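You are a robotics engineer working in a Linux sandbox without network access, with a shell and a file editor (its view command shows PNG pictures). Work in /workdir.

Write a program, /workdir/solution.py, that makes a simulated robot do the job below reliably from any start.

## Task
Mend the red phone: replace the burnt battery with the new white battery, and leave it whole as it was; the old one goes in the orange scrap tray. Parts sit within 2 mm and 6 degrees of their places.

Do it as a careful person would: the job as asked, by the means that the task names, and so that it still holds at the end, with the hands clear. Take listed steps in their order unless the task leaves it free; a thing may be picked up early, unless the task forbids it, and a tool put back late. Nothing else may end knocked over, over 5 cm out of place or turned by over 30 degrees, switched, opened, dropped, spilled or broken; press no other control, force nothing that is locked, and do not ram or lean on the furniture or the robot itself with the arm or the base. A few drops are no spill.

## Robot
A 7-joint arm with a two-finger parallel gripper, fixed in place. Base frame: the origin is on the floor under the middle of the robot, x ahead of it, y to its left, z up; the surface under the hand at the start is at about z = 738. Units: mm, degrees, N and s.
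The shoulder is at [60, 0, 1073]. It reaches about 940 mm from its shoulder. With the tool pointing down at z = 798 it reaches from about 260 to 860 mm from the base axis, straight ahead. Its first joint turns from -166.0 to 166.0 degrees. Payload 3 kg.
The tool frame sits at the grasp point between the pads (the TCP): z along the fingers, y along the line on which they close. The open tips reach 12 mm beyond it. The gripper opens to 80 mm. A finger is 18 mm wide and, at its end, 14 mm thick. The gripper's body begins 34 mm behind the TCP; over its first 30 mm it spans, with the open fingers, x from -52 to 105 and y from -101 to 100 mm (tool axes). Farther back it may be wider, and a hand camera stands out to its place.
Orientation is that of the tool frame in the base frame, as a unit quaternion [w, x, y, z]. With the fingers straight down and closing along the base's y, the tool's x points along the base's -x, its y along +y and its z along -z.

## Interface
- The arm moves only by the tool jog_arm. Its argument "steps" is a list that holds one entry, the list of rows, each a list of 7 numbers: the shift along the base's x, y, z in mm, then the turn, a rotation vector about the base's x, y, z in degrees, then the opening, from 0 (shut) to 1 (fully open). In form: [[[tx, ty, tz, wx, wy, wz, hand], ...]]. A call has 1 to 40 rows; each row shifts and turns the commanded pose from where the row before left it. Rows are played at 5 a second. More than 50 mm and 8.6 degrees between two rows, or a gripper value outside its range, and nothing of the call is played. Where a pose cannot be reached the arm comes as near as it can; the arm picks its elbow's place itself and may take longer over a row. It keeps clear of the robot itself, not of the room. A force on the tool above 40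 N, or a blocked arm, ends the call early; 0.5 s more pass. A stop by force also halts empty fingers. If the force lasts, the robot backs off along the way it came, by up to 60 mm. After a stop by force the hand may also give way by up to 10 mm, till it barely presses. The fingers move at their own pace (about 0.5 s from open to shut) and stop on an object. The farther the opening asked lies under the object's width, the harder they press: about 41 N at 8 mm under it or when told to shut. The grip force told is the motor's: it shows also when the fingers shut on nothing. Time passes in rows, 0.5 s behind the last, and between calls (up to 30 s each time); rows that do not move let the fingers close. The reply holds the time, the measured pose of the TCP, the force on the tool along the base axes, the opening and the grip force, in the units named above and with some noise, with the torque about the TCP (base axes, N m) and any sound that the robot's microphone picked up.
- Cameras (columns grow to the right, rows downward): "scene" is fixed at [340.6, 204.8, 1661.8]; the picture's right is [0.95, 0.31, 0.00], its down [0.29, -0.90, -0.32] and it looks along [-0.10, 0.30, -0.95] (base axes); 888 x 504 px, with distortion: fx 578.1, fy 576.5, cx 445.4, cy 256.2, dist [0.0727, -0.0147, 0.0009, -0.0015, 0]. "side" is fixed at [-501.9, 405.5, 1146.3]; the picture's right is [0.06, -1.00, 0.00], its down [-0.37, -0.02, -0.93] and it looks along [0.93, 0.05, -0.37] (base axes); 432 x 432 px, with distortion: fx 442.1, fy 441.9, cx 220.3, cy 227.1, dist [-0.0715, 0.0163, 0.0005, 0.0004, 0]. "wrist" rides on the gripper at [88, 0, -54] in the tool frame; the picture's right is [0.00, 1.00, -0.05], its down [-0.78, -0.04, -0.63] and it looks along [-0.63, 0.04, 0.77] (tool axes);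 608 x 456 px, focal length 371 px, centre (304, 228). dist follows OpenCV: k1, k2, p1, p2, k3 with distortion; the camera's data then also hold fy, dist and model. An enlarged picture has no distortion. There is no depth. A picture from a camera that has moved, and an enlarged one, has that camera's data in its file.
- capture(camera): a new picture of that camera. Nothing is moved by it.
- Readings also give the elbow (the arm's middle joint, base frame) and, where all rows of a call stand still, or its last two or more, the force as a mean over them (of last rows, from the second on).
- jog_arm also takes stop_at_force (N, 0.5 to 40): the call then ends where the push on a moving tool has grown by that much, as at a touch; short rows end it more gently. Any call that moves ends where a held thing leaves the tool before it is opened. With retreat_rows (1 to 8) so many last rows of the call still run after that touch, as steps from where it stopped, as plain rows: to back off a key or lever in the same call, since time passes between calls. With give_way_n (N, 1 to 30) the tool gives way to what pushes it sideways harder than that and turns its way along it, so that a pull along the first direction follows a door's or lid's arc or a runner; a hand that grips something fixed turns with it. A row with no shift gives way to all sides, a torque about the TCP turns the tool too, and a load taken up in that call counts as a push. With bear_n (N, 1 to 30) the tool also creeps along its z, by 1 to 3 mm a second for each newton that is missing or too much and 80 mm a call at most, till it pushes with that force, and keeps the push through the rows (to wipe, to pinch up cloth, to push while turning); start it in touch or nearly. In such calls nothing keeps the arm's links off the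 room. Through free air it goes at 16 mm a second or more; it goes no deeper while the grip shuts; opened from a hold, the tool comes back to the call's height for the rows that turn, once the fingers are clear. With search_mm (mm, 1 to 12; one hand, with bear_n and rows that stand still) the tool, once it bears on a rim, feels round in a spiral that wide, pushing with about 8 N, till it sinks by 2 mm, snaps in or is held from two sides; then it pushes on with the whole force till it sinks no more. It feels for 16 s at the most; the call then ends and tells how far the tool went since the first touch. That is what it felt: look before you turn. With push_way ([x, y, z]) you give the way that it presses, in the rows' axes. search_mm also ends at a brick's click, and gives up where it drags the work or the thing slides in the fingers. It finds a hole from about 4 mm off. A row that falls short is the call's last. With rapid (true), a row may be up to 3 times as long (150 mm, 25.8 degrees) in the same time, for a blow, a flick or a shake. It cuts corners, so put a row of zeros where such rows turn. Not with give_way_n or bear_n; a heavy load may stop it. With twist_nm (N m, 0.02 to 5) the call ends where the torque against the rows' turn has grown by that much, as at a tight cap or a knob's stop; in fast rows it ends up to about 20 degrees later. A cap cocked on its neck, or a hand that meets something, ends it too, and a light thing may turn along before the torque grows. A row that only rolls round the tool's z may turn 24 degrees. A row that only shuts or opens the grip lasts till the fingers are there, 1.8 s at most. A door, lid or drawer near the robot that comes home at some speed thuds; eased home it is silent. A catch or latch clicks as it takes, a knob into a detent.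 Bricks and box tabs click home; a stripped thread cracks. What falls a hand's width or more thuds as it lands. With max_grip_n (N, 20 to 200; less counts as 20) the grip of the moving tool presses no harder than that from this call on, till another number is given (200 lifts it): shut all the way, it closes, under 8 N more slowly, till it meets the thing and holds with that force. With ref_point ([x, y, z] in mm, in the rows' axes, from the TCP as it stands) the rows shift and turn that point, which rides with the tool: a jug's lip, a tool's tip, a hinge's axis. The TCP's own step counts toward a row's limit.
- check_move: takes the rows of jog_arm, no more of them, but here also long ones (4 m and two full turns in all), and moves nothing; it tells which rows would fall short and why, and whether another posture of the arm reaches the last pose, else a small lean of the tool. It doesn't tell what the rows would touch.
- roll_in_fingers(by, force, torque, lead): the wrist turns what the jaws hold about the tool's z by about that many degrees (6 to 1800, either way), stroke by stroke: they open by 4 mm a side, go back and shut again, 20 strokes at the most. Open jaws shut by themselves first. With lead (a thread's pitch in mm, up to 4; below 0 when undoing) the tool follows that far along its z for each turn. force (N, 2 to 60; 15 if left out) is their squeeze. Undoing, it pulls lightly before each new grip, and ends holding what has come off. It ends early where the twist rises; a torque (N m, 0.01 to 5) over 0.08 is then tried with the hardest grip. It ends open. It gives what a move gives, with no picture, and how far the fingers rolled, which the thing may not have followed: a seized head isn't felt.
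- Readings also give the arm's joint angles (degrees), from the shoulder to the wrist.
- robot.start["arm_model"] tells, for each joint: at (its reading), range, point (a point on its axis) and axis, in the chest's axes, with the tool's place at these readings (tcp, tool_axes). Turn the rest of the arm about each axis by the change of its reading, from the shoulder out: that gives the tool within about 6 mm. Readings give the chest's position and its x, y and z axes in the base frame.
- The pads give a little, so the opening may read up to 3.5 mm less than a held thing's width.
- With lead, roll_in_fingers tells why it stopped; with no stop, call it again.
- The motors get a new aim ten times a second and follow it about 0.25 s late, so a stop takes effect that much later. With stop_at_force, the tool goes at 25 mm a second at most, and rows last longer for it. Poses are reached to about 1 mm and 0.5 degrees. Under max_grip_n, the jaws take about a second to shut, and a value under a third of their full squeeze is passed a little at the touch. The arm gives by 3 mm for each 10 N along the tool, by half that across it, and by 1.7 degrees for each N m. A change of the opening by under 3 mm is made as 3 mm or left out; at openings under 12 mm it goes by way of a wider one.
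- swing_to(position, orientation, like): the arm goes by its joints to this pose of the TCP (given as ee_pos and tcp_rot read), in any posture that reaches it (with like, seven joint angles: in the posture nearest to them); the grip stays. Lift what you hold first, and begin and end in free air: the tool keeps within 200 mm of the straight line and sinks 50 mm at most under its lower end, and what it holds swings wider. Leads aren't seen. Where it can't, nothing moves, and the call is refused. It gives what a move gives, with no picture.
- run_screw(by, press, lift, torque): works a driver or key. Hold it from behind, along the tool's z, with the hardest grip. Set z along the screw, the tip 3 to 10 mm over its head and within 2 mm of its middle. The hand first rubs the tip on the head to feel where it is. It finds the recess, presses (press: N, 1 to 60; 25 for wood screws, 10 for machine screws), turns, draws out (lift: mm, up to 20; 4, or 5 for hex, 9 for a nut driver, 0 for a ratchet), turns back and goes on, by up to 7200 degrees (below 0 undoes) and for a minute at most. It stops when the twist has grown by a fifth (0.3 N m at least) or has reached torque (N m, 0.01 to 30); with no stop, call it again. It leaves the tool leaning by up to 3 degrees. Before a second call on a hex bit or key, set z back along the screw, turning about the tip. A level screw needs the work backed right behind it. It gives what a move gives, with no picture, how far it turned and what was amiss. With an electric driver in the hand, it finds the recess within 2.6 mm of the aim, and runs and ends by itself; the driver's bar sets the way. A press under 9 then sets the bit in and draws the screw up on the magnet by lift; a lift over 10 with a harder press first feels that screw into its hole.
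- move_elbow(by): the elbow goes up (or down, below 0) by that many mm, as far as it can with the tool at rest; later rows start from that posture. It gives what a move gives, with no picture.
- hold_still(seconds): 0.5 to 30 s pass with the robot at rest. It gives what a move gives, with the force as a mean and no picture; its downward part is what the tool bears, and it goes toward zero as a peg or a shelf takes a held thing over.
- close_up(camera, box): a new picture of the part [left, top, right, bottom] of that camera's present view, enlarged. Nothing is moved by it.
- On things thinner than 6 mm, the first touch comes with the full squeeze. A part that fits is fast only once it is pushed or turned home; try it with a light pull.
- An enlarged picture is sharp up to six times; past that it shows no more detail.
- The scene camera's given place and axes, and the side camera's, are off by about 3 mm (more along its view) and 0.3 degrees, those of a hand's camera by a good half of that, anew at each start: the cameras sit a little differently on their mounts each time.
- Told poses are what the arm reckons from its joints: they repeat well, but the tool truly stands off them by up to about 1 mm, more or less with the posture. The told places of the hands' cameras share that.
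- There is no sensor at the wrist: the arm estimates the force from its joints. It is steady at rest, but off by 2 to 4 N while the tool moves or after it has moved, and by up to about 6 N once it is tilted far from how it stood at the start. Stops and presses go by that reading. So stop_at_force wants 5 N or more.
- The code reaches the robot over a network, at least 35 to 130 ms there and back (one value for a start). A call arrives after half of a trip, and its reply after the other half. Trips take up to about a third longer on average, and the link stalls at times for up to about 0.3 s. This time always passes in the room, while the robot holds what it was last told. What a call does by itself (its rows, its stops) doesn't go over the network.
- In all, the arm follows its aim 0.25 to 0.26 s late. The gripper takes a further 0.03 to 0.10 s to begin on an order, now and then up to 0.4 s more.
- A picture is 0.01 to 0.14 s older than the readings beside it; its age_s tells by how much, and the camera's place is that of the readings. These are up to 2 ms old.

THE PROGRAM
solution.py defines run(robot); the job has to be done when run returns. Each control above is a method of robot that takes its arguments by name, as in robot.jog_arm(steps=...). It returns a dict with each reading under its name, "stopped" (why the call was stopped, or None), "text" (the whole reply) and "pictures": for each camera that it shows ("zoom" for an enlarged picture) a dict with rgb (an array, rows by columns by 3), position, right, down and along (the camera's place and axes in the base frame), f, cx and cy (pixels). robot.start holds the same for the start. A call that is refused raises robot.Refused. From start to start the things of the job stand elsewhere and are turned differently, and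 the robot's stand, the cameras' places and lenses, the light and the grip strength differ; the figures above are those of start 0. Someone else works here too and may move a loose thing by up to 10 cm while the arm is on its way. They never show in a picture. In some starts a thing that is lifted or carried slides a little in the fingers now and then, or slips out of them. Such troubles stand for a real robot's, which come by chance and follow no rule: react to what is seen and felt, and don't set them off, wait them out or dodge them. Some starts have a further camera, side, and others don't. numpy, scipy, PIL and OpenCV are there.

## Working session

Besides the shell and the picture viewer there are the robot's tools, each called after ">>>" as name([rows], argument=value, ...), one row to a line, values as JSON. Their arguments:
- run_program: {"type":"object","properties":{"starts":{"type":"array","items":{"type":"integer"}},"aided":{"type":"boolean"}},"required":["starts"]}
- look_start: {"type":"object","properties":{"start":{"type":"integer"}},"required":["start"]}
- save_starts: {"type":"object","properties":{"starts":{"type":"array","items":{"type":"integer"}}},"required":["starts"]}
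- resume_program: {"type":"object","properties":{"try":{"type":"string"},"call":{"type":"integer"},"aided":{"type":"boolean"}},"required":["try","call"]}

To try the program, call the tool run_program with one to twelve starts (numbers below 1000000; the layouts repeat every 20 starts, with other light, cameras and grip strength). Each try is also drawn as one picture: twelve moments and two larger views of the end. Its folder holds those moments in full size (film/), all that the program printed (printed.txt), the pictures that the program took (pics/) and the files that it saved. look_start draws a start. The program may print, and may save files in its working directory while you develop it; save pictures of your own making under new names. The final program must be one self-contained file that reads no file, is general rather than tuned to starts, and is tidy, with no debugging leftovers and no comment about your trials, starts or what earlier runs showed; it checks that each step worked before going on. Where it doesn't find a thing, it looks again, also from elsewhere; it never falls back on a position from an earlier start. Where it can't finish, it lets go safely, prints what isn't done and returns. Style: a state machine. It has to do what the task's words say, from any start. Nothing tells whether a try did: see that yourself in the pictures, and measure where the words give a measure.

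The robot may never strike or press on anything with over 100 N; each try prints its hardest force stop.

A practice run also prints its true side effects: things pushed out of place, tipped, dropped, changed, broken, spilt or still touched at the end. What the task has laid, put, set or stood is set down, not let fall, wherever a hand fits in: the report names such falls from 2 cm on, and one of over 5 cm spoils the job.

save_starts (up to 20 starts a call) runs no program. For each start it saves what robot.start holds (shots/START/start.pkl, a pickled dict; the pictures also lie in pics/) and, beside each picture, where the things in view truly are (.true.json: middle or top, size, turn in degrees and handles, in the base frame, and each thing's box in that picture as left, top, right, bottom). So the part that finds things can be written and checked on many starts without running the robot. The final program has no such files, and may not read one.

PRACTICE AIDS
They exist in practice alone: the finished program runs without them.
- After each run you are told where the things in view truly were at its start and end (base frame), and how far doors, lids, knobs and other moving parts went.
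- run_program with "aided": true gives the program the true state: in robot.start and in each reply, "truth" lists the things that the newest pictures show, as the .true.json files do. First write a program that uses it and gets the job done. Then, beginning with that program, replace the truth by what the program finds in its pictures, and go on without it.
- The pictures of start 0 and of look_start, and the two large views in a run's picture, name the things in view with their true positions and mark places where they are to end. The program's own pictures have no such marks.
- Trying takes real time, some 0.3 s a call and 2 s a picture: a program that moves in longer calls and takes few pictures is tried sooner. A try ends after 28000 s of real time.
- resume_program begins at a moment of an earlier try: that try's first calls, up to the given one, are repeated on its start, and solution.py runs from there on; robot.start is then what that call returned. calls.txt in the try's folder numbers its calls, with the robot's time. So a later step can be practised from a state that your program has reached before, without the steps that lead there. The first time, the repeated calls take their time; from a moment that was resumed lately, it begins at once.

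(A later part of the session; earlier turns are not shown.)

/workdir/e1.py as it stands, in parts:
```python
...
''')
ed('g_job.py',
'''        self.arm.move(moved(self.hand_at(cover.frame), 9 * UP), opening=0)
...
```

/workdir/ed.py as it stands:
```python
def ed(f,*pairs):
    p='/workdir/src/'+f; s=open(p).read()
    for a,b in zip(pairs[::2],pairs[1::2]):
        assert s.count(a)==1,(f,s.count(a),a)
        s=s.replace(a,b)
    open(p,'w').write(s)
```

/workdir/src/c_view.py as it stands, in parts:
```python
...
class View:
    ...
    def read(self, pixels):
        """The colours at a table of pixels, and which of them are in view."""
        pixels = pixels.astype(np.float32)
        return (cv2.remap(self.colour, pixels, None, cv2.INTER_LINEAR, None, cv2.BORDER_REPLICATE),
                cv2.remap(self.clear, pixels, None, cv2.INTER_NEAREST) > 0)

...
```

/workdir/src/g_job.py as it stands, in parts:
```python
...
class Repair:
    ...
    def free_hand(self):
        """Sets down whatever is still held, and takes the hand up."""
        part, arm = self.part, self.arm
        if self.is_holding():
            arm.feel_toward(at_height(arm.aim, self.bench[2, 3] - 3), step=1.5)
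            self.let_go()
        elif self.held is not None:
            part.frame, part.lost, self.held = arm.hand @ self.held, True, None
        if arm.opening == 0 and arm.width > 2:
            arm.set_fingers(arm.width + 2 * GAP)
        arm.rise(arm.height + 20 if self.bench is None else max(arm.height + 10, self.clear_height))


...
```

```bash
cd /workdir && cat src/d_fit.py src/e_things.py src/f_eyes.py
```

```text
@dataclass
class Patch:
    """A rounded rectangle or a disc on a thing's top that stands out by its colour."""
    cue: np.ndarray             # weighted so that a clear contrast comes to 1
    half: tuple
    corner: float
    middle: tuple = (0.0, 0.0)
    wall: float = 0.0           # the depth of side walls of the same colour
    bold: bool = True           # whether it helps in a rough search

    def outline(self, per_side):
        """Points on the border and their outward normals, side after side."""
        along = np.tile(np.linspace(-1, 1, 2 * per_side + 1)[1::2], 4)
        turn = np.radians(np.repeat([0, 90, 180, 270], per_side))
        if self.corner >= max(self.half):
            turn += along * np.pi / 4
        normals = np.column_stack([np.cos(turn), np.sin(turn), 0 * turn])
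        half = np.append(self.half, 0)
        sideways = np.cross(UP, normals) * along[:, None] * (half - self.corner)
        return np.append(self.middle, 0) + normals * half + sideways, normals

    def seen_outline(self, per_side, frame, scale, eye):
        """The outline as an eye sees it: at the foot of the walls that face the eye."""
        points, normals = self.outline(per_side)
        facing = ((apply(np.linalg.inv(frame), eye) - scale * points) * normals).sum(1) > 0
        return points - np.outer(facing * self.wall, UP), normals

    def trace(self, view, camera, frame, scale, reach):
        """Finds the border within reach of where it should be.

        Gives the points that were found, their pixels, their normals in the
        picture, and how many points were in view.
        """
        points, normals = self.seen_outline(12, frame, scale, place(camera))
        middle, beside, outside = (view.project(apply(frame, scale * points + shift), camera)
                                   for shift in (0, np.cross(UP, normals), normals))
        along = (beside - middle) / (np.linalg.norm(beside - middle, axis=1)[:, None] + 1e-9)
        across = along[:, ::-1] * (-1, 1)
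        window = np.clip(reach * ((outside - middle) * across).sum(1), 2, 60)[:, None]
        offsets = np.arange(-window.max() - 4, window.max() + 4, 0.25)
        lines = middle[:, None] + offsets[:, None] * across[:, None]
        colours, seen = zip(*(view.read(lines + shift * along[:, None]) for shift in range(-3, 4)))
        colours, seen = np.mean(colours, 0), np.all(seen, 0)

        # The strongest drop of the cue picks the edge; the colour's slope pins it down.
        drop = -18 * ndimage.gaussian_filter1d(colours @ self.cue, 5, order=1, mode="nearest")
        rating = drop * seen * (1 - 0.5 * (offsets / window) ** 2) * (np.abs(offsets) <= window)
        best, each = rating.argmax(1), np.arange(len(points))
        slope = ndimage.gaussian_filter1d(np.exp(colours), 2, axis=1, order=1, mode="nearest")
        weight = np.maximum((slope * slope[each, best][:, None]).sum(2), 0) ** 2
        weight *= np.abs(offsets - offsets[best, None]) < 2.6
        pixels = middle + across * ((weight * offsets).sum(1) / (weight.sum(1) + 1e-9))[:, None]
        in_view = (seen | (np.abs(offsets) > 3)).all(1)
        good = in_view & (rating[each, best] > 0.3)
        return points[good], pixels[good], across[good], int(in_view.sum())


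@dataclass
class Match:
    """Where a thing seems to be, and how well the pictures agree, from 0 to 1."""
    score: float
    frame: np.ndarray = None
    scale: float = 1.0
    camera_error: np.ndarray = None

    def __lt__(self, other):
        return self.score < other.score


# ------------------------------------------------------------------ things

@dataclass(eq=False)
class Thing:
    """A thing of the job: its shape and looks, and what is known of its whereabouts."""
    name: str
    size: tuple
    patches: list
    in_phone: tuple = (0, 0, 0)     # its top's middle, from that of the back cover
    grips: tuple = (0,)             # where along it the fingers may take it, the best first
    grip_depth: tuple = (0, 0)      # how far below its top the tips reach: least and wanted
    snaps: bool = True
    ends_alike: bool = False
    scale: float = 1.0
    frame: np.ndarray = None        # where it was last seen or put
    seat: np.ndarray = None         # where it belongs in the phone
    stand: np.ndarray = None        # where it lay ready to be put in
    seated: bool = False
    lost: bool = True
    setbacks: int = 0

    @property
    def measures(self):
        return self.scale * np.array(self.size)

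    @property
    def half(self):
        return self.measures[:2] / 2

    def box(self, margin=0.0):
        length, width, thickness = self.measures
        return corners(np.array([-length / 2, -width / 2, -thickness]) - margin,
                       np.array([length / 2, width / 2, 0]) + margin)

    def _scores(self, view, around, half, step, slack, turns):
        """For each turn and each point of the grid, how well the patches show there."""
        patches = [patch for patch in self.patches if patch.bold]
        radius = max(np.hypot(*np.add(patch.half, np.abs(patch.middle))) for patch in patches)
        margin = int((self.scale * radius + slack) / step) + 2
        rows, columns, _ = grid(half, step).shape
        colour, seen = view.plan(around, (np.array([columns, rows]) / 2 + margin) * step, step)
        colour = cv2.GaussianBlur(colour, None, max(0.7, 0.3 * slack / step))
        cues = [np.where(seen, colour @ patch.cue, np.nan).astype(np.float32) for patch in patches]

        def shifted(cue, point):
            left, top = np.round(point[:2] / step).astype(int) + margin
            return cue[top:top + rows, left:left + columns]

        scores = []
        for turn in turns:
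            sides = []
            for patch, cue in zip(patches, cues):
                points, normals = (apply(pose(yaw=turn), each) for each in patch.outline(4))
                inward = min(slack, 0.7 * min(patch.half))
                contrast = np.array([shifted(cue, self.scale * point - inward * normal)
                                     - shifted(cue, self.scale * point + slack * normal)
                                     for point, normal in zip(points, normals)])
                contrast = np.nan_to_num(np.clip(contrast, -0.5, 1), nan=UNSEEN)
                sides.extend(contrast.reshape(4, 4, rows, columns).mean(1))
            scores.append(0.75 * np.mean(sides, 0) + 0.25 * np.min(sides, 0))
        return np.array(scores)

    def spot(self, view, around, half, step, slack, turns, count=1):
        """The best rough matches in the x-y plane of a frame, the best first."""
        scores = self._scores(view, around, half, step, slack, turns)
        blur = (0.8, slack / step, slack / step)
        ranking = scores + ndimage.gaussian_filter(scores, blur, mode="nearest")
        points, found = grid(half, step), []
        for _ in range(count):
            turn, *cell = best = np.unravel_index(ranking.argmax(), ranking.shape)
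            point = points[tuple(cell)]
            found.append(Match(float(scores[best]), around @ pose(point, turns[turn])))
            ranking[:, np.linalg.norm(points - point, axis=2) < 30] = -np.inf
        return found

    def fit(self, views, frame, play, reaches, scale_play=0.0, camera_play=(0,) * 6):
        """Fits the patches' borders to the views; each play tells how far a guess may be off."""
        plays = np.concatenate([play, [scale_play], camera_play])
        free = plays > 0

        def unpack(values):
            change = np.zeros(len(plays))
            change[free] = values * plays[free]
            return nudged(frame, change[:6]), self.scale + change[6], change[7:]

        def misses(values, borders):
            now, scale, error = unpack(values)
            return np.concatenate([
                ((view.project(apply(now, scale * points), nudged(view.camera, error)) - pixels)
                 * across).sum(1) for view, (points, pixels, across, _) in borders])

        def residuals(values, borders, spread):
            miss = misses(values, borders)
            softened = 2 * spread * np.sign(miss) * np.sqrt(np.log1p((miss / spread) ** 2))
            return np.append(softened, values)

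        solution = np.zeros(free.sum())
        for reach in reaches:
            guess, scale, error = unpack(solution)
            traced = [(view, patch.trace(view, nudged(view.camera, error), guess, scale, reach))
                      for view in views for patch in self.patches]
            solution = least_squares(residuals, solution, args=(traced, 0.7 * reach), max_nfev=30).x
        in_view = sum(border[3] for _, border in traced)
        agreeing = np.exp(-(misses(solution, traced) / 1.5) ** 2).sum()
        return Match(agreeing / max(in_view, 20), *unpack(solution))

    def sight(self, views):
        """The best exact match near the last known frame, lying level or leaning."""
        def best_in(plane, turns):
            rough = self.spot(views[0], plane, (39, 39), 1.5, 3, turns)[0]
            if rough.score < 0.55:
                return Match(0.0)
            return self.fit(views, rough.frame, (5, 5, 6, 6, 6, 5), (5, 2.5, 1.5))

        all_turns = np.arange(-90, 90 if self.ends_alike else 270, 5)
        best = Match(0.0, self.frame)
        for (pitch, roll), lift in product(LEANS, (0, -6, 6, -12, 12, 20)):
            guess = pose(place(self.frame) + lift * UP, yaw_of(self.frame), pitch, roll)
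            best = max(best, best_in(guess, all_turns))
            if best.score > 0.8:
                return best
        return max(best, *(best_in(best.frame, few) for few in all_turns.reshape(-1, 3)))


class Scorched(Thing):
    """A thing without clear borders, known by the pattern that its top once showed."""
    first_sight = None      # a view and the thing's frame in it

    @property
    def inside(self):
        return self.half - 3

    def _scores(self, view, around, half, step, slack, turns):
        first_view, first_frame = self.first_sight
        pattern, _ = first_view.slopes(first_frame, self.inside, step)
        full_strength = np.square(pattern).sum()
        points, scores = grid(half, step), []
        for turn in turns:
            turned = apply(pose(yaw=-turn), points)[..., :2]
            extent = np.abs(turned).max((0, 1)) + self.inside + step
            slopes, _ = view.slopes(around @ pose(yaw=turn), extent, step)
            likeness = cv2.matchTemplate(slopes, pattern, cv2.TM_CCOEFF_NORMED)
            strength = cv2.matchTemplate(slopes, pattern, cv2.TM_CCOEFF) / full_strength
            cells = turned / step + np.array(likeness.shape[::-1]) // 2
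            scores.append(cv2.remap(np.minimum(likeness, 3 * strength),
                                    cells.astype(np.float32), None, cv2.INTER_LINEAR))
        return np.array(scores)

    def spot(self, view, around, half, step, slack, turns, count=1):
        found = super().spot(view, around, half, step, slack, turns, count + 2)
        return sorted((self.fit([view], rough.frame, (3, 3, 0, 5, 5, 4)) for rough in found),
                      reverse=True)

    def fit(self, views, frame, play, reaches=()):
        first_view, first_frame = self.first_sight
        pattern, known = first_view.slopes(first_frame, self.inside, 1.2)
        masks = [known & view.slopes(frame, self.inside, 1.2)[1] for view in views]
        if min(mask.mean() for mask in masks) < 0.4:
            return Match(0.0, frame)

        def likeness(values):
            now, total = nudged(frame, values * play), 0.0
            for view, mask in zip(views, masks):
                first, second = pattern[mask], view.slopes(now, self.inside, 1.2)[0][mask]
                norms = np.linalg.norm(first) * np.linalg.norm(second)
                total += float((first * second).sum() / (norms + 1e-6))
            return total / len(views)

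        best = minimize(lambda values: values @ values - 400 * likeness(values), np.zeros(6),
                        method="Powell", options={"xtol": 0.02, "ftol": 1e-4}).x
        return Match(max(likeness(best), 0) ** 2, nudged(frame, best * play))


def make_things():
    """The measures are those of a phone 122 mm long; the true scale is measured."""
    cover = Thing("red back cover", (122, 56.2, 10.6), [
        Patch(RED / 0.3, (61, 28.15), 8, wall=10.6),
        Patch(-RED / 0.3, (6.1, 6.1), 6.1, (-48.6, 13.3)),                  # the lens ring
    ], grips=(0, 20, -20, 38, -38), grip_depth=(5, 8.5))
    inner = Thing("black inner cover", (112, 47.6, 7.4), [
        Patch(-LIGHT / 0.25, (56, 23.8), 6, wall=7.4),
        Patch(WARM / 0.4, (20.1, 20.1), 20.1, (5.7, 0)),                    # the coil
        Patch(-WARM / 0.4, (8, 8), 8, (5.7, 0)),
    ], (0, 0, -1.4), grips=(0, 20, -20, 38, -38), grip_depth=(3.5, 6))
    link = Thing("orange ribbon link", (85.6, 13.4, 3.1), [
        Patch(WARM / 0.5, (36.1, 5.8), 1.5),
        Patch(-WARM / 0.4, (2.9, 5.7), 1, (-39, 0), bold=False),            # the plugs
        Patch(-WARM / 0.4, (2.9, 5.7), 1, (39, 0), bold=False),
    ], (3, 0, -3.2), grips=(39, -39, 44, -44, 48, -48), grip_depth=(1.4, 6), ends_alike=True)
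    new = Thing("white battery", (55.4, 40.1, 5), [
        Patch(BLUE / 0.3, (24.3, 20.05), 2, (3.4, 0)),
        Patch(WARM / 0.5, (3.4, 20.05), 1.5, (-24.3, 0)),                   # the contact band
        Patch(LIGHT / 0.3, (27.7, 20.05), 2, wall=5, bold=False),
    ], (3, 0, -4.7), grips=(0, 10, -10, 20, -20), grip_depth=(2.5, 4.2), snaps=False)
    old = Scorched("burnt battery", new.size, [], new.in_phone, new.grips, new.grip_depth, False)
    tray = Thing("orange scrap tray", (125, 125, 30), [
        Patch(WARM / 0.35, (62.5, 62.5), 14, wall=30),
    ])
    return cover, inner, link, old, new, tray


# -------------------------------------------------------------------- eyes

class Eyes:
    """Takes pictures; knows how the hand camera sits and how far its data are off."""

    def __init__(self, robot, arm):
        self.robot, self.arm = robot, arm
        self.mount = between(arm.hand, View(robot.start["pictures"]["wrist"]).camera)
        self.error = np.zeros(6)

    def look(self, camera="wrist"):
        view = View(self.arm.note(self.robot.capture(camera=camera))["pictures"][camera])
        if camera == "wrist":
            view.camera = nudged(view.camera, self.error)
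            view.hide_fingers(self.arm.hand, self.arm.width)
        return view

    def look_down_on(self, frame):
        """A wide view of the frame's surroundings, with its y running down the picture."""
        camera = frame @ pose(yaw=180, roll=168) @ pose((0, 0, -420))
        self.arm.opening = FULL_OPEN
        self.arm.travel(self.arm.drawn_in(camera @ np.linalg.inv(self.mount)))
        return self.look()


class Floorplan:
    """The bare, level ground around the phone, as wide views show it."""
    HALF, STEP = (330, 240), 1.5
    BLUR = 5.0      # the ground reaches so much nearer to an edge than it looks smooth

    def __init__(self, view, bench):
        self.bench = bench
        self.points = grid(self.HALF, self.STEP)
        x, y = self.points[..., 0], self.points[..., 1]
        self.colour, smooth = self._read(view)
        regions, _ = ndimage.label(smooth)
        large = [regions == label for label, count in enumerate(np.bincount(regions.ravel()))
                 if label and count * self.STEP ** 2 > 8000]
        by_holder, nothing = (np.abs(x) < 50) & (np.abs(y) < 80), np.zeros_like(smooth)
        table = sum((region for region in large if region[by_holder].any()), nothing)
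        if not table.any():
            raise Trouble("no bare table is seen around the phone")
        green = self.colour @ GREEN - np.median(self.colour[table] @ GREEN)
        self.mat = sum((region for region in large if np.median(green[region]) > 0.15
                        and np.median(self.colour[region] @ (0, 1, -1)) > 0), nothing)
        self.ground = table | self.mat
        self.bare, self.changed = self.ground.copy(), nothing
        distance, nearest = ndimage.distance_transform_edt(~self.ground, self.STEP, True, True)
        levels = np.where(distance > self.BLUR, CLUTTER, MAT * self.mat[tuple(nearest)])
        behind_front_edge = np.maximum.accumulate(self.ground)
        self.levels = ndimage.grey_opening(levels * behind_front_edge, 4)
        self.outline = cv2.convexHull(self.points[self.ground][:, :2].astype(np.float32))
        self.back = y[table & (np.abs(x) < 50)].max()       # beyond this, things may stand tall

    def _read(self, view):
        colour, seen = view.plan(self.bench, self.HALF, self.STEP)
        colour = cv2.GaussianBlur(colour, None, 1.2)
        slope = np.hypot(cv2.Sobel(colour, -1, 1, 0), cv2.Sobel(colour, -1, 0, 1)).max(2) / 8
        smooth = seen & (slope < max(0.02, 3 * np.median(slope[seen])))
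        return colour, ndimage.binary_opening(smooth, iterations=2)

    def update(self, view):
        """Bare is the ground that still looks as it did at first."""
        colour, smooth = self._read(view)
        change = colour - self.colour
        change -= np.median(change[self.ground], axis=0)
        self.changed = np.abs(change).max(2) > 0.25
        self.bare = self.ground & smooth & ~self.changed

    def beneath(self, frame, half):
        """The cells under a rectangle."""
        return within(between(self.bench, level(frame)), half, self.points)

    def vacate(self, part):
        self.bare |= self.ground & self.beneath(part.frame, part.half + 12)

    def occupy(self, frame, half):
        self.bare &= ~self.beneath(frame, half + self.BLUR)

    def changes(self, known):
        """The three most changed places outside the known rectangles: how much, and where."""
        unknown = self.changed.astype(float)
        for frame, half in known:
            unknown[self.beneath(frame, half + self.BLUR)] = 0
        for _ in range(3):
            shares = ndimage.gaussian_filter(unknown, 12 / self.STEP, mode="constant")
            cell = np.unravel_index(shares.argmax(), shares.shape)
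            yield shares[cell], apply(self.bench, self.points[cell])
            unknown[self.beneath(self.bench @ pose(self.points[cell]), 35)] = 0

    def overhang(self, hand):
        """How far the hand's body reaches beyond the free table, toward the back."""
        body = apply(between(self.bench, hand), corners(*HAND_BODY))
        return max(body[:, 1].max() - self.back, 0.0)

    def inland(self, frame):
        """How far the frame lies inside the ground's outline, at which the table may end."""
        return cv2.pointPolygonTest(self.outline, between(self.bench, frame)[:2, 3].tolist(), True)

    def parking_place(self, part, arm, held):
        """Where the held part lies flat, with room for the present grip and for the best one."""
        room = (self.STEP * ndimage.distance_transform_edt(self.bare)).astype(np.float32)
        x, y, _ = np.moveaxis(apply(between(arm.shoulder, self.bench), self.points), -1, 0)
        bearing, stretch = np.degrees(np.arctan2(y, x)), np.hypot(x, y) + abs(held[0, 3])
        x, y, _ = np.moveaxis(self.points, -1, 0)
        far = np.maximum(stretch + 30 - REACH, y + abs(held[0, 3]) + HAND_RADIUS - self.back)
        _, width, thickness = part.measures
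        grips = ((np.linalg.inv(held), arm.width), (pose((part.grips[0], 0, 0)), width))
        rectangles = [(pose(), part.half)] + [(hand, (FINGER[0] / 2, span / 2 + GAP + FINGER[1]))
                                              for hand, span in grips]
        nearby = grid((75, 75), self.STEP)
        best_cost, best = np.inf, part.stand
        for turn in range(0, 360, 15):
            hand = pose(yaw=turn) @ np.linalg.inv(held)
            footprint = np.any([within(pose(yaw=turn) @ frame, half, nearby)
                                for frame, half in rectangles], 0)
            margin = cv2.erode(room, footprint.astype(np.uint8), borderValue=0)
            twist = wrap(bearing - yaw_of(self.bench @ hand) - WRIST_MIDDLE)
            askew = np.abs(wrap(2 * (turn - np.degrees(np.arctan2(y, x))))) / 2
            cost = (0.5 * np.hypot(x, y) + 0.2 * np.maximum(y, 0) + 0.3 * askew
                    + 0.2 * np.abs(twist - arm.wrist_twist(arm.aim))
                    + 0.8 * np.maximum(np.abs(twist) - 110, 0) + 8 * np.maximum(far, 0)
                    - 90 * self.mat - 18 * np.sqrt(np.minimum(margin, 16)))
            cost[(far > 20) | (margin <= 0) | (np.abs(twist) > 150)] = np.inf
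            cell = np.unravel_index(cost.argmin(), cost.shape)
            if cost[cell] < best_cost:
                top = self.points[cell] + UP * (thickness + MAT * self.mat[cell])
                best_cost, best = cost[cell], self.bench @ pose(top, turn)
        if best is None:
            raise Trouble("there is no free place for it")
        return best


class Relief:
    """How high things stand: the floor plan's levels, and blocks given by top and half size."""
    BODY = filling(*HAND_BODY, 8)

    def __init__(self, floorplan, blocks):
        self.plan = floorplan
        self.heights = floorplan.bench[2, 3] + floorplan.levels
        for top, half in blocks:
            inside = floorplan.beneath(top, half)
            self.heights[inside] = np.maximum(self.heights[inside], top[2, 3])

    def under(self, points):
        cells = (apply(np.linalg.inv(self.plan.bench), points)[..., :2] + self.plan.HALF)
        cells = np.moveaxis(cells[..., ::-1], -1, 0) / self.plan.STEP
        return ndimage.map_coordinates(self.heights, cells, order=0, mode="nearest")

    def room_under(self, points):
        return points[..., 2] - self.under(points)

    def kept_clear(self, hand, margin=8.0):
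        """The hand's pose, leaning no more than leaves its body clear of everything."""
        yaw, pitch, roll = angles(hand)
        for share in np.linspace(1, 0, 11):
            result = pose(place(hand), yaw, share * pitch, share * roll)
            if self.room_under(apply(result, self.BODY)).min() > margin:
                break
        return result

    def way_out(self, part, bad_places):
        """The shift that draws a part to free ground: downhill, to no step and no brink."""
        length, width, thickness = part.measures
        sole = apply(part.frame, filling((-length / 2, -width / 2, -thickness),
                                         (length / 2, width / 2, -thickness), 3))
        needed = np.array([length / 2 + 4, width / 2 + 2 * GAP + FINGER[1], 0])
        around = apply(level(part.frame), filling(-needed, needed, 3))
        tips = np.array([apply(level(part.frame) @ pose((along, 0, 0)), finger_tracks(width, GAP))
                         for along in part.grips])
        start = np.maximum(sole[:, 2], self.under(sole))
        brink = min(BRINK, self.plan.inland(part.frame))

        def cost(shift):
            passed = self.under(sole + np.linspace(0, 1, 9)[:, None, None] * shift).max(0)
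            there = self.under(around + shift) - self.plan.bench[2, 3]
            bed, distance = self.under(sole + shift), np.linalg.norm(shift)
            is_hemmed_in = self.under(tips + shift).max(1).min() > np.median(bed)
            end = moved(level(part.frame), shift)
            climb = np.sqrt(np.mean(np.maximum(passed - start - 1, 0) ** 2))
            return (3 * climb + bed.std() + is_hemmed_in
                    + 0.5 * (there.std() + np.maximum(there - MAT, 0).mean())
                    + sum(apart(end, bad) < 15 for bad in bad_places)
                    + 0.03 * self.plan.overhang(end) + 1000 * (self.plan.inland(end) < brink)
                    + 0.025 * distance - 4 * (part.frame[:3, 2] @ shift) / distance)

        return min((apply(pose(yaw=way), (distance, 0, 0))
                    for way in range(0, 360, 15) for distance in range(16, 90, 8)), key=cost)

    def hold_for_dragging(self, part, shift, turn):
        """Where on the part the shut fingertips can rest without meeting anything else."""
        tips = grid((FINGER[0] / 2 + 2, FINGER[1] + 2), 2)
        way = np.linspace(0, 1, 5)[:, None, None, None] * shift

        def cost(hand):
            blocked = self.room_under(apply(hand, tips) + way) < 1
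            return blocked[0].mean() + blocked.mean() + 0.002 * apart(hand, part.frame)

        return min((level(part.frame @ pose((share * part.half[0], aside, 0), turn))
                    for share in (0, 0.6, -0.6) for aside in (0, 9, -9)), key=cost)
```

```bash
cd /workdir && ./lg.sh 055_start174 98 120; cat lg.sh tr.sh
```

```text
 68 121.2 [-37.9 -118 -32.5][-165.4 0.7 -0.2] F [-0.1 -1.1 0.6] w 47.3 31.8 J30,20,-48 
 69 122.1 [-38.2 -118.2 -33.4][-165.4 1 -0.4] F [0.3 0.1 0.1] w 56.1 0.0 J30,19,-47 
 70 123.7 [-38.1 -118.2 -19.7][-165.4 1 -0.4] F [0 -0.2 -0.7] w 56.1 0.0 J28,21,-48 
begin_job orange ribbon link
 71 125.6 [-38 -119.2 31.5][-165.4 1 -0.4] F [-1.2 -0.1 -0.3] w 56.1 0.1 J20,29,-54 
 72 129.6 [-7.8 -49.8 286.5][94.4 18.1 -1.4] F [0.1 -1 -1.1] w 80.1 0.1 J9,24,20 
 73 PIC 15 T[2.9 0.6 -3.2][-0.5 0 0] tilt 0 
 spot_tray [186.9 13.3 -4.7][1.7 0 0] s 0.98 lost False T[189.7 11.7 -6.2][0.5 0 0] tilt 0 0.2s
locate orange ribbon link
 74 133.2 [3 -0.1 36.4][21 0.2 0.1] F [0.6 -0.9 0.1] w 80.1 0.1 J27,9,95 
 75 PIC 16 T[2.9 0.6 -3.2][-0.5 0 0] tilt 0 
 fit link 0.92 [2.7 0.1 -3.2][0 0 0] s 1.005 0.0s
feel_seat orange ribbon link
 76 134.9 [42.2 -0.3 36.6][-0.4 0.5 -0.2] F [0.8 -0.4 0.6] w 0.0 25.7 J25,5,110 
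 77 139.5 [42.1 -0.4 -2.8][-0.3 0.5 -0.2] F [-0.4 -0.2 0.7] w 0.0 25.9 J30,0,107 S20 touch; the commanded pose now l 
 78 140.7 [42.2 -0.2 -2.9][-0.3 0.5 -0.1] F [-1 -1.3 4.5] w 0.0 25.4 J31,0,107 
 79 141.8 [42 -0.5 0.5][-0.3 0.5 -0.2] F [-0.1 -0.2 0.7] w 0.0 26.1 J30,0,107 
grip orange ribbon link
 80 143.2 [42.1 -0.4 0.5][-0.3 0.5 -0.2] F [-0.2 -0.2 0.6] w 15.0 0.0 J30,0,107 
 81 146.4 [41.9 -0.3 -4.9][-0.3 0.5 -0.2] F [-1.2 -0.8 1.4] w 15.0 0.1 J31,-2,105 S13 touch; the commanded pose now l 
 82 147.3 [42 -0.2 -4.9][-0.4 0.5 -0.2] F [-0.7 -0.6 1.1] w 12.5 19.8 J31,-2,105 
 83 148.3 [42 -0.2 -4.9][-0.4 0.5 -0.2] F [-0.8 -0.6 1] w 12.3 33.4 J31,-2,105 
lift orange ribbon link
#!/bin/bash
# lg.sh run from to : compact log lines
sed -E 's/\[ +/[/g; s/ +\]/]/g; s/ +/ /g; s/stopped in row ([0-9]+): /S\1 /; s/-0\.([] ])/0\1/g; s/([0-9])\.([] ])/\1\2/g' runs/$1*/log.txt | cut -c1-${4:-125} | awk -v a=$2 -v b=$3 'NR>=a&&NR<=b'
#!/bin/bash
for d in /workdir/runs/$1_start*; do echo -n "${d##*start}: "; grep -h "^[a-z ]*, [a-z_]*: \|^[A-Za-z ]*: \|^drag\|Traceback" $d/log.txt | sed 's/stopped in row [0-9]*: //; s/orange ribbon //; s/black inner cover/inner/; s/red back //; s/ battery//; s/the held thing left the tool/SLIP/; s/(the readings.*//' | uniq -c | sed 's/^ *1 //; s/^ *//' | tr '\n' ';' | cut -c1-400; echo; done
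```

```bash
cd /workdir && grep -n "^10[0-9] \|^11[0-9] \|^12[0-5] " runs/055_start174/log.txt | head -1; ./lg.sh 055_start174 140 185 230; sed -n 100,115p runs/055_start174/calls.txt | cut -c1-400
```

```text
 98 176.6 [-7.1 -49.7 286.2][94.3 17.9 -1.6] F [-0.9 0.3 -0.7] w 80.1 0.2 J9,22,19 
 99 PIC 19 T[2.9 0.6 -4.2][-0.5 0 0] tilt 0 
 spot_tray [186.9 12.3 -4.7][1.6 0 0] s 0.98 lost False T[189.7 11.7 -6.2][0.5 0 0] tilt 0 0.2s
locate burnt battery
 100 180.7 [2.9 0.1 35.2][179.9 0.4 -0.4] F [-0.4 -1 0.8] w 80.1 0.0 J30,26,-51 
 101 PIC 20 T[2.9 0.6 -4.2][-0.5 0 0] tilt 0 
feel_seat burnt battery
 102 182.3 [2.9 0.1 35.3][179.8 0.4 -0.4] F [-0.2 -1.1 0.7] w 0.0 24.5 J30,26,-51 
 103 186.9 [3 -0.5 -4.2][179.8 0.4 -0.4] F [-0.3 -0.4 0.2] w 0.0 24.3 J35,23,-49 S20 touch; the commanded pose now l 
 104 188.1 [2.9 -0.6 -4.3][179.8 0.4 -0.3] F [-0.7 -2 4.7] w 0.0 24.6 J35,23,-49 
 105 189.2 [2.7 -0.3 -0.6][179.8 0.4 -0.4] F [-0.5 -1.6 0.1] w 0.0 24.5 J35,23,-49 
grip burnt battery
 106 190.8 [2.7 -0.3 -0.6][179.8 0.4 -0.4] F [-0.4 -1.4 0] w 48.4 0.0 J35,23,-49 
 107 193.7 [3.4 -0.7 -8.4][179.9 0.4 -0.4] F [-0.8 -1.8 0.8] w 48.4 0.0 J36,23,-49 
 108 194.5 [3.4 -0.1 -8.3][179.8 0.4 -0.4] F [-0.8 -1.5 1.5] w 40.0 4.6 J36,23,-49 S1 the force on the tool passed its 
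TROUBLE S1 the force on the tool passed its limit at 40 N (the readings are from after the stop)
burnt battery, grip: S1 the force on the tool passed its limit at 40 N (the readings are from after the stop)
recover burnt battery
 109 195.9 [2.7 0 12.2][179.8 0.4 -0.4] F [-0.2 -1.2 -1.1] w 39.6 18.1 J33,24,-50 
begin_job burnt battery
 110 197.2 [2.6 -0.3 32.4][179.9 0.4 -0.4] F [-1 -1.2 -1.2] w 39.6 17.7 J30,26,-51 
 111 200.8 [-7.2 -49.2 286.7][94.4 17.8 -1.4] F [0.4 -0.9 -0.9] w 79.4 0.0 J9,24,20 
 112 PIC 21 T[2.9 0.6 -4.2][-0.5 0 0] tilt 0 
 spot_tray [187.2 12.8 -4.7][1.4 0 0] s 0.98 lost False T[189.7 11.7 -6.2][0.5 0 0] tilt 0 0.2s
locate burnt battery
 113 204.9 [2.3 0.5 35.7][179.8 0.3 0] F [-0.9 -1 0.2] w 79.4 0.0 J30,27,-51 
 114 PIC 22 T[2.9 0.6 -4.2][-0.5 0 0] tilt 0 
feel_seat burnt battery
 115 206.5 [2.3 0.5 35.8][179.8 0.3 0] F [-0.9 -1.1 0.1] w 0.0 23.1 J30,27,-51 
 116 211.4 [2.8 0.2 -4.4][179.8 0.3 0] F [0.4 -0.2 -0.7] w 0.0 23.7 J36,24,-49 S22 touch; the commanded pose now l 
 117 212.6 [2.7 0.5 -4.5][179.8 0.1 0] F [-0.2 -1.7 4.2] w 0.0 23.6 J36,24,-49 
 118 213.7 [2.9 0.6 -0.7][179.8 0.3 0] F [0.5 0.1 -0.7] w 0.0 23.8 J35,24,-49 
grip burnt battery
 119 215.3 [2.9 0.6 -0.7][179.8 0.3 0] F [0.5 0.1 -0.7] w 48.6 0.0 J35,24,-49 
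 120 216.4 [2.9 0 -0.8][179.8 0.3 0] F [0.2 0.2 -0.3] w 48.6 0.2 J35,24,-49 
 121 219.4 [2.8 -0.6 -9.2][179.8 0.3 0] F [0 0.8 0.1] w 48.6 0.2 J36,24,-49 
 122 220.7 [2.8 0 -9.1][-179.9 0.2 -0.1] F [1.1 1.3 0.8] w 39.6 18.4 J36,24,-49 
 123 221.7 [2.8 0 -9.1][-179.9 0.2 -0.1] F [0.4 0.6 1] w 39.2 32.0 J36,24,-49 
lift burnt battery
 124 224.8 [2.7 0 6.4][-179.9 0.2 -0.1] F [0.1 -0.1 0] w 39.2 32.4 J34,25,-50 
 125 PIC 23 T[2.2 -0.1 10.8][-0.5 0 0] tilt 0 
 check_hold [-0.3 0.2 4.6][-180 0.1 0.1] True 0.8s
 126 226.8 [2.8 0 12.1][-179.9 0.2 -0.1] F [-0.1 -0.1 1.2] w 39.2 32.1 J33,25,-50 
scrap burnt battery
 127 229.2 [201.5 -0.7 12.4][136.6 0.2 -0.3] F [-1.4 -0.6 0.6] w 39.2 31.7 J27,16,-33 
 128 PIC 24 T[201.6 -0.4 13.8][-43.5 0 0] tilt 0 
100 180.7 s jog_arm
101 180.7 s capture
102 182.3 s jog_arm
103 186.9 s jog_arm
104 188.1 s jog_arm
105 189.2 s jog_arm
106 190.8 s jog_arm
107 193.7 s jog_arm
108 194.5 s jog_arm
109 195.9 s jog_arm
110 197.2 s jog_arm
111 200.8 s jog_arm
112 200.8 s capture
113 204.9 s jog_arm
114 204.9 s capture
115 206.5 s jog_arm
```

```bash
cd /workdir && cat src/z_debug.py
```

```text
# ---- practice only
import builtins, pickle, traceback, time, zlib
DROPS=0.0
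RESUME=None
def run(robot):
    np.set_printoptions(precision=1, suppress=True, linewidth=200)
    log=open('log.txt','w'); D=[]; T={}; G=globals()
    def L(*a): print(*a,file=log,flush=True)
    S=RESUME and pickle.load(open(RESUME,'rb')); START=S['start'] if S else robot.start
    G['print']=lambda *a,**k: builtins.print(*a,**{'file':log,**k})
    R=Repair(type('S',(),dict(start=START))); st=['']; quiet=[0]; job=[0]
    def keep(n):
        names={id(getattr(R,k)):k for k in 'cover inner link old new tray'.split()}
        th={k:{a:b for a,b in vars(getattr(R,k)).items() if a in('scale','frame','seat','stand','seated','lost')} for k in names.values()}
        fs=R.old.first_sight
        pickle.dump(dict(start=START,th=th,fs=fs and (vars(fs[0]),fs[1]),jobs=[(names[id(p)],s.__name__) for p,s in R.jobs],bench=R.bench,held=R.held,error=R.eyes.error,aim=R.arm.aim,opening=R.arm.opening,first=first[0]),open(f'state{n}.pkl','wb'))
    first=[None]; fi=Floorplan.__init__
    def fi_(s,view,bench): first[0]=vars(view); fi(s,view,bench)
    Floorplan.__init__=fi_
    def mk(d): v=View.__new__(View); vars(v).update(d); return v
    if RESUME:
        for k,d in S['th'].items(): vars(getattr(R,k)).update(d)
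        if R.new.stand is None: R.new.stand=R.new.frame
        if S['fs']: R.old.first_sight=(mk(S['fs'][0]),S['fs'][1])
        R.jobs=[(getattr(R,p),getattr(R,s)) for p,s in S['jobs']]; R.bench,R.held,R.eyes.error=R.bench_under(R.cover.seat),S['held'],S['error']
        R.chosen=Grip(None,0,R.part.measures[1],0,0,0,0); R.arm.reading=robot.start; R.arm.aim=R.arm.hand; R.arm.opening=S['opening']; R.floorplan=Floorplan(mk(S['first']),R.bench)
    rng=np.random.default_rng(zlib.crc32(str(robot.start['ee_pos']).encode()))
    def rel(f):
        if f is None: return 'None'
        r=f if R.cover.seat is None else between(R.cover.seat,f)
        return f'{place(r)}{angles(r)}'
    def truth(n):
        t=T.get(n)
        return '' if not t else 'T'+rel(pose(t['centre'][:2]+[t['foot_top_z'][1]],t['yaw']))+f" tilt {t['tilt']}"
    class Rob:
        start=START; Refused=robot.Refused; n=0
        def done(s,r,tag=''):
            s.n+=1; R.arm.reading=r; j=r['joint angles']
            L('  ',s.n,r['time'],tag,rel(R.arm.hand),'F',np.array(r['force']),'w',r['gripper_width'],r['grip_force'],'J%.0f,%.0f,%.0f'%(j[1],j[2],j[6]),r.get('heard') or '',(r['stopped'] or '').replace('the force on the tool changed by as much as was asked','touch')[:50], 'SHORT '+r['text'][r['text'].find('out of reach'):][:300] if 'out of reach' in r['text'] else '')
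            return r
        def jog_arm(s,**k): return s.done(robot.jog_arm(**k))
        def swing_to(s,**k):
            try: return s.done(robot.swing_to(**k),'SWING')
            except robot.Refused as e: L('REFUSED',e,k); raise
        def move_elbow(s,**k): return s.done(robot.move_elbow(**k),'ELBOW')
        def capture(s,camera):
            r=robot.capture(camera=camera); s.n+=1; T.clear()
            for t in r.get('truth',[]): T[t['name']]=t
            p=dict(r['pictures'][camera]); p['rgb']=cv2.imencode('.png',p['rgb'])[1]
            D.append(dict(n=s.n,state=st[0],job=max(0,8-len(R.jobs)),part=R.part.name,cam=camera,pic=p,hand=R.arm.hand,width=R.arm.width,truth=dict(T),error=R.eyes.error,held=R.held,bench=R.bench,
                          things={t.name:(t.frame,t.seat,t.scale) for t in (R.cover,R.inner,R.link,R.old,R.new,R.tray)}))
            L('  ',s.n,'PIC',len(D)-1,truth(R.part.name),list(r) if s.n==1 else '')
            return r
        def __getattr__(s,k): return getattr(robot,k)
    R.robot=R.arm.robot=R.eyes.robot=Rob()
    def logged(cls,name,fmt):
        f=cls.__dict__[name]
        def w(self,*a,**k):
            quiet[0]+=1; t=time.process_time()
            try: r=f(self,*a,**k)
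            finally: quiet[0]-=1
            if not quiet[0]: L('   '+name,fmt(self,r),'%.1fs'%(time.process_time()-t))
            return r
        setattr(cls,name,w)
    mf=lambda s,r:'%s %.2f %s s %.3f'%(s.name.split()[-1],r.score,rel(r.frame),r.scale)
    logged(Thing,'fit',mf); logged(Scorched,'fit',mf); logged(Thing,'sight',mf)
    logged(Thing,'spot',lambda s,r:'%s %s %s'%(s.name.split()[-1],[round(m.score,2) for m in r[:2]],rel(r[0].frame)))
    logged(Repair,'spot_tray',lambda s,r:'%s s %.2f lost %s %s'%(rel(s.tray.frame),s.tray.scale,s.tray.lost,truth(s.tray.name)))
    logged(Repair,'check_hold',lambda s,r:'%s%s %s'%(place(s.held),angles(s.held),r[1]))
    logged(Repair,'lay',lambda s,r:'%s %s'%(s.part.name,r and round(r,1)))
    def wrapstate(n):
        m=getattr(Repair,n)
        def w(self):
            st[0]=n; L(n,self.part.name)
            try: return m(self)
            except Trouble as t: 
                L('TROUBLE',t)
                if 'DROP' in str(t) or 'left the tool' in str(t): keep(R.robot.n); L('KEPT',R.robot.n)
                raise
        w.__name__=n; setattr(Repair,n,w)
    for n in 'find_phone measure_phone begin_job search locate feel_seat drag grip lift park scrap check_tray insert press inspect recover give_up finish'.split(): wrapstate(n)
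    co=R.carry_over; dropped=set(); mv=R.arm.move
    def co_(frame):
        key=(R.part.name,len([1 for p,s in R.jobs if s!=R.park]))
        if key not in dropped:
            dropped.add(key)
            if rng.random()<DROPS:
                goals=[R.arm.aim]; rs=R.arm.rise; R.arm.move=goals.append; R.arm.rise=lambda z:0; co(frame); R.arm.move=mv; R.arm.rise=rs
                line=[(k,g) for k in range(len(goals)-1) for g in R.arm._line(goals[k],goals[k+1],5)]
                f=rng.random(); L('DROP',R.part.name,round(f,2)); k,g=line[int(f*len(line))]
                for e in goals[1:k+1]+[g]: mv(e)
                R.arm.set_fingers(R.arm.width+8); R.arm.rise(R.arm.height+15); R.arm.set_fingers(0); raise Trouble('TEST DROP')
        return co(frame)
    logged(Relief,'way_out',lambda s,r:str(R.cover.seat[:3,:3].T@r))
    logged(Repair,'wants_dragging',lambda s,r:'%s %s open %.1f slant %.1f depth %.1f cost %.0f'%(r,rel(s.chosen.hand),s.chosen.opening,s.chosen.slant,s.chosen.depth,s.chosen.cost))
    R.carry_over=co_
    R.jobs=[(p,getattr(R,s.__name__)) for p,s in R.jobs]
    if RESUME:
        R.find_phone=R.recover; n0=len(R.jobs); ej=R.end_job; R.end_job=lambda: L('RESUMED JOB DONE') if len(R.jobs)==n0 else ej(); dropped=type('A',(),dict(__contains__=lambda s,k:True))()
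    try: R.run()
    except Exception: traceback.print_exc(); L(traceback.format_exc())
    builtins.print('left',len(R.jobs))
    pickle.dump(D,open('data.pkl','wb'))
```

```bash
cd /workdir && cat > /tmp/a.py <<'EOF'
from ed import ed
ed('g_job.py', """        if arm.opening == 0 and arm.width > 2:
""", """        if arm.width > max(arm.opening + 0.5, 2):       # they are shut on something
""")
EOF
python3 -c "exec(open('/tmp/a.py').read())"
cat runs/055_start174/printed.txt; ls runs/055_start174
for s in 172 173 175 179; do echo == $s; grep -n "check_hold\|TROUBLE\|sits badly\|^insert\|^park" runs/055_start$s/log.txt | sed -E 's/ +/ /g' | tail -22; done
```

```text
left 0
calls.txt
data.pkl
film
film.png
log.txt
pics
printed.txt
solution.py
== 172
259: check_hold [43.7 0.5 0.5][179.9 0.9 0.3] True 0.7s
285:TROUBLE it stands 0.8 mm proud
302:TROUBLE a finger landed on something
324: check_hold [37.7 -0.8 9.1][180. 10. 0.3] False 0.7s
326:insert orange ribbon link
329: check_hold [37. -1.1 10. ][-179.7 11.1 0.6] False 0.6s
330:orange ribbon link: it sits badly in the fingers
331:park orange ribbon link
336: check_hold [37.3 -1. 9.6][-179.6 10.8 0.5] False 0.6s
363: check_hold [39.8 0.1 2.4][180. -0.2 -0.3] True 0.6s
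365:insert orange ribbon link
370: check_hold [42.4 0.2 1.3][-179.9 0.3 0.2] True 0.7s
394:TROUBLE it stands 0.9 mm proud
416: check_hold [-37.9 -0.2 2.8][179.7 -0.4 -0.3] True 0.9s
418:insert orange ribbon link
421: check_hold [-37.9 0.2 2.9][179.9 -0.5 -0.4] True 0.7s
462: check_hold [-1.2 -0.1 6.3][180. -0.1 -0.2] True 0.8s
464:insert black inner cover
469: check_hold [-0.6 -0.3 6.4][-180. 0. -0.3] True 0.8s
513: check_hold [-0.5 -0.5 8.6][179.9 0.2 0. ] True 0.5s
515:insert red back cover
520: check_hold [-0.6 -0.1 8.7][179.8 0.1 0. ] True 0.6s
== 173
166: check_hold [ 0.8 -0. 4. ][180. 0. -0.2] True 1.0s
211: check_hold [ 0.5 -0.4 3.5][-0.1 1.4 -0.3] True 1.0s
213:insert white battery
216: check_hold [ 0.6 -0.2 3.2][-0.1 1.3 -0.4] True 0.7s
256: check_hold [-49.6 -0. 3.4][-180. -0. -0.] False 0.7s
258:insert orange ribbon link
263: check_hold [-49.5 -0.2 0.2][-179.9 3.9 0.1] False 0.8s
264:orange ribbon link: it sits badly in the fingers
265:park orange ribbon link
271: check_hold [-49.4 -0.1 0.6][-179.9 3.8 -0.2] False 1.0s
304: check_hold [-46.4 -0. 3.6][180. -0.2 0.2] True 0.7s
306:insert orange ribbon link
309:TROUBLE stopped in row 3: the held thing left the tool
338: check_hold [-40.1 0. 3.4][0.3 0.5 0.1] True 1.0s
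340:insert orange ribbon link
345: check_hold [-40.2 -0.1 3.4][0.2 0.6 0.6] True 0.8s
386: check_hold [-0.9 0.2 6.1][-179.9 0.3 -0. ] True 1.0s
388:insert black inner cover
393: check_hold [-0.8 0.3 5.9][-179.8 0. 0.1] True 1.1s
435: check_hold [-0.8 -0.1 9.4][179.9 0. 0.5] True 0.4s
437:insert red back cover
442: check_hold [-0.8 0.2 9.4][180. -0. 0.3] True 0.4s
== 175
178: check_hold [0.8 0.4 3.9][179.9 0.6 -0.1] True 1.1s
223: check_hold [0.4 0.4 3.5][179.8 0.1 0.3] True 0.7s
225:insert white battery
227:TROUBLE stopped in row 11: the held thing left the tool
257: check_hold [0.1 0.1 3.8][179.9 0. -0.1] True 0.6s
259:insert white battery
262: check_hold [-0.3 0.2 4.1][179.9 -0.1 0.1] True 0.5s
306: check_hold [-37.7 1.2 3.5][178.5 -0.5 0.1] True 0.6s
308:insert orange ribbon link
313: check_hold [-37.4 0.9 -3.2][179.2 8.2 0.1] False 0.6s
314:orange ribbon link: it sits badly in the fingers
315:park orange ribbon link
321: check_hold [-37.8 0.6 -3.2][179.3 8. 0.3] False 0.6s
348: check_hold [-38.7 0.4 3.5][179.7 -0.5 -0.1] True 0.7s
350:insert orange ribbon link
355: check_hold [-38.9 0.4 3.5][179.6 -0.3 -0.2] True 0.6s
393: check_hold [0.5 0.2 6.4][-179.9 0. 0. ] True 0.7s
395:insert black inner cover
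400: check_hold [0.5 0.1 6.8][180. 0.1 -0.1] True 0.9s
449: check_hold [-0. 0.1 8.8][-179.8 0. 0.1] True 0.6s
451:insert red back cover
456: check_hold [-0.2 0.1 8.7][-179.9 0. 0.1] True 0.7s
== 179
99: check_hold [-0.8 -0.1 6.3][179.9 -0. 0.5] True 0.9s
133: check_hold [-40.4 -0.2 3.2][0.3 1.3 0.3] True 0.8s
135:park orange ribbon link
140: check_hold [-40.5 0.2 0.3][-0.2 -1.7 0.1] True 0.8s
169: check_hold [-1.3 0.5 4.3][-180. -0.4 0.2] True 0.9s
173:TROUBLE stopped in row 8: the held thing left the tool
215: check_hold [ 0.7 -0.1 4.9][179.9 1.4 0.1] True 0.6s
217:insert white battery
220: check_hold [0.6 0.1 4.8][179.8 1.2 0.1] True 0.7s
263: check_hold [-40.3 0.9 3.2][-1.1 0.3 -0.1] True 0.7s
265:insert orange ribbon link
270: check_hold [-40.4 0.8 3.5][-0.9 0.4 0.4] True 0.9s
296:TROUBLE it stands 0.7 mm proud
318: check_hold [-40.1 0.1 3. ][179.7 -1.6 0.2] True 0.9s
320:insert orange ribbon link
323: check_hold [-40.2 -0. 3. ][179.7 -1.6 0.3] True 0.9s
368: check_hold [-0.5 0.1 6. ][179.8 0.4 0.4] True 1.0s
370:insert black inner cover
375: check_hold [-0.3 -0. 5.8][179.8 0.2 0.5] True 1.2s
421: check_hold [ 0.1 -0.1 8.6][179.9 -0.1 -0.4] True 0.4s
423:insert red back cover
428: check_hold [ 0.6 -0.1 8.7][179.8 -0.1 -0.2] True 0.5s
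```

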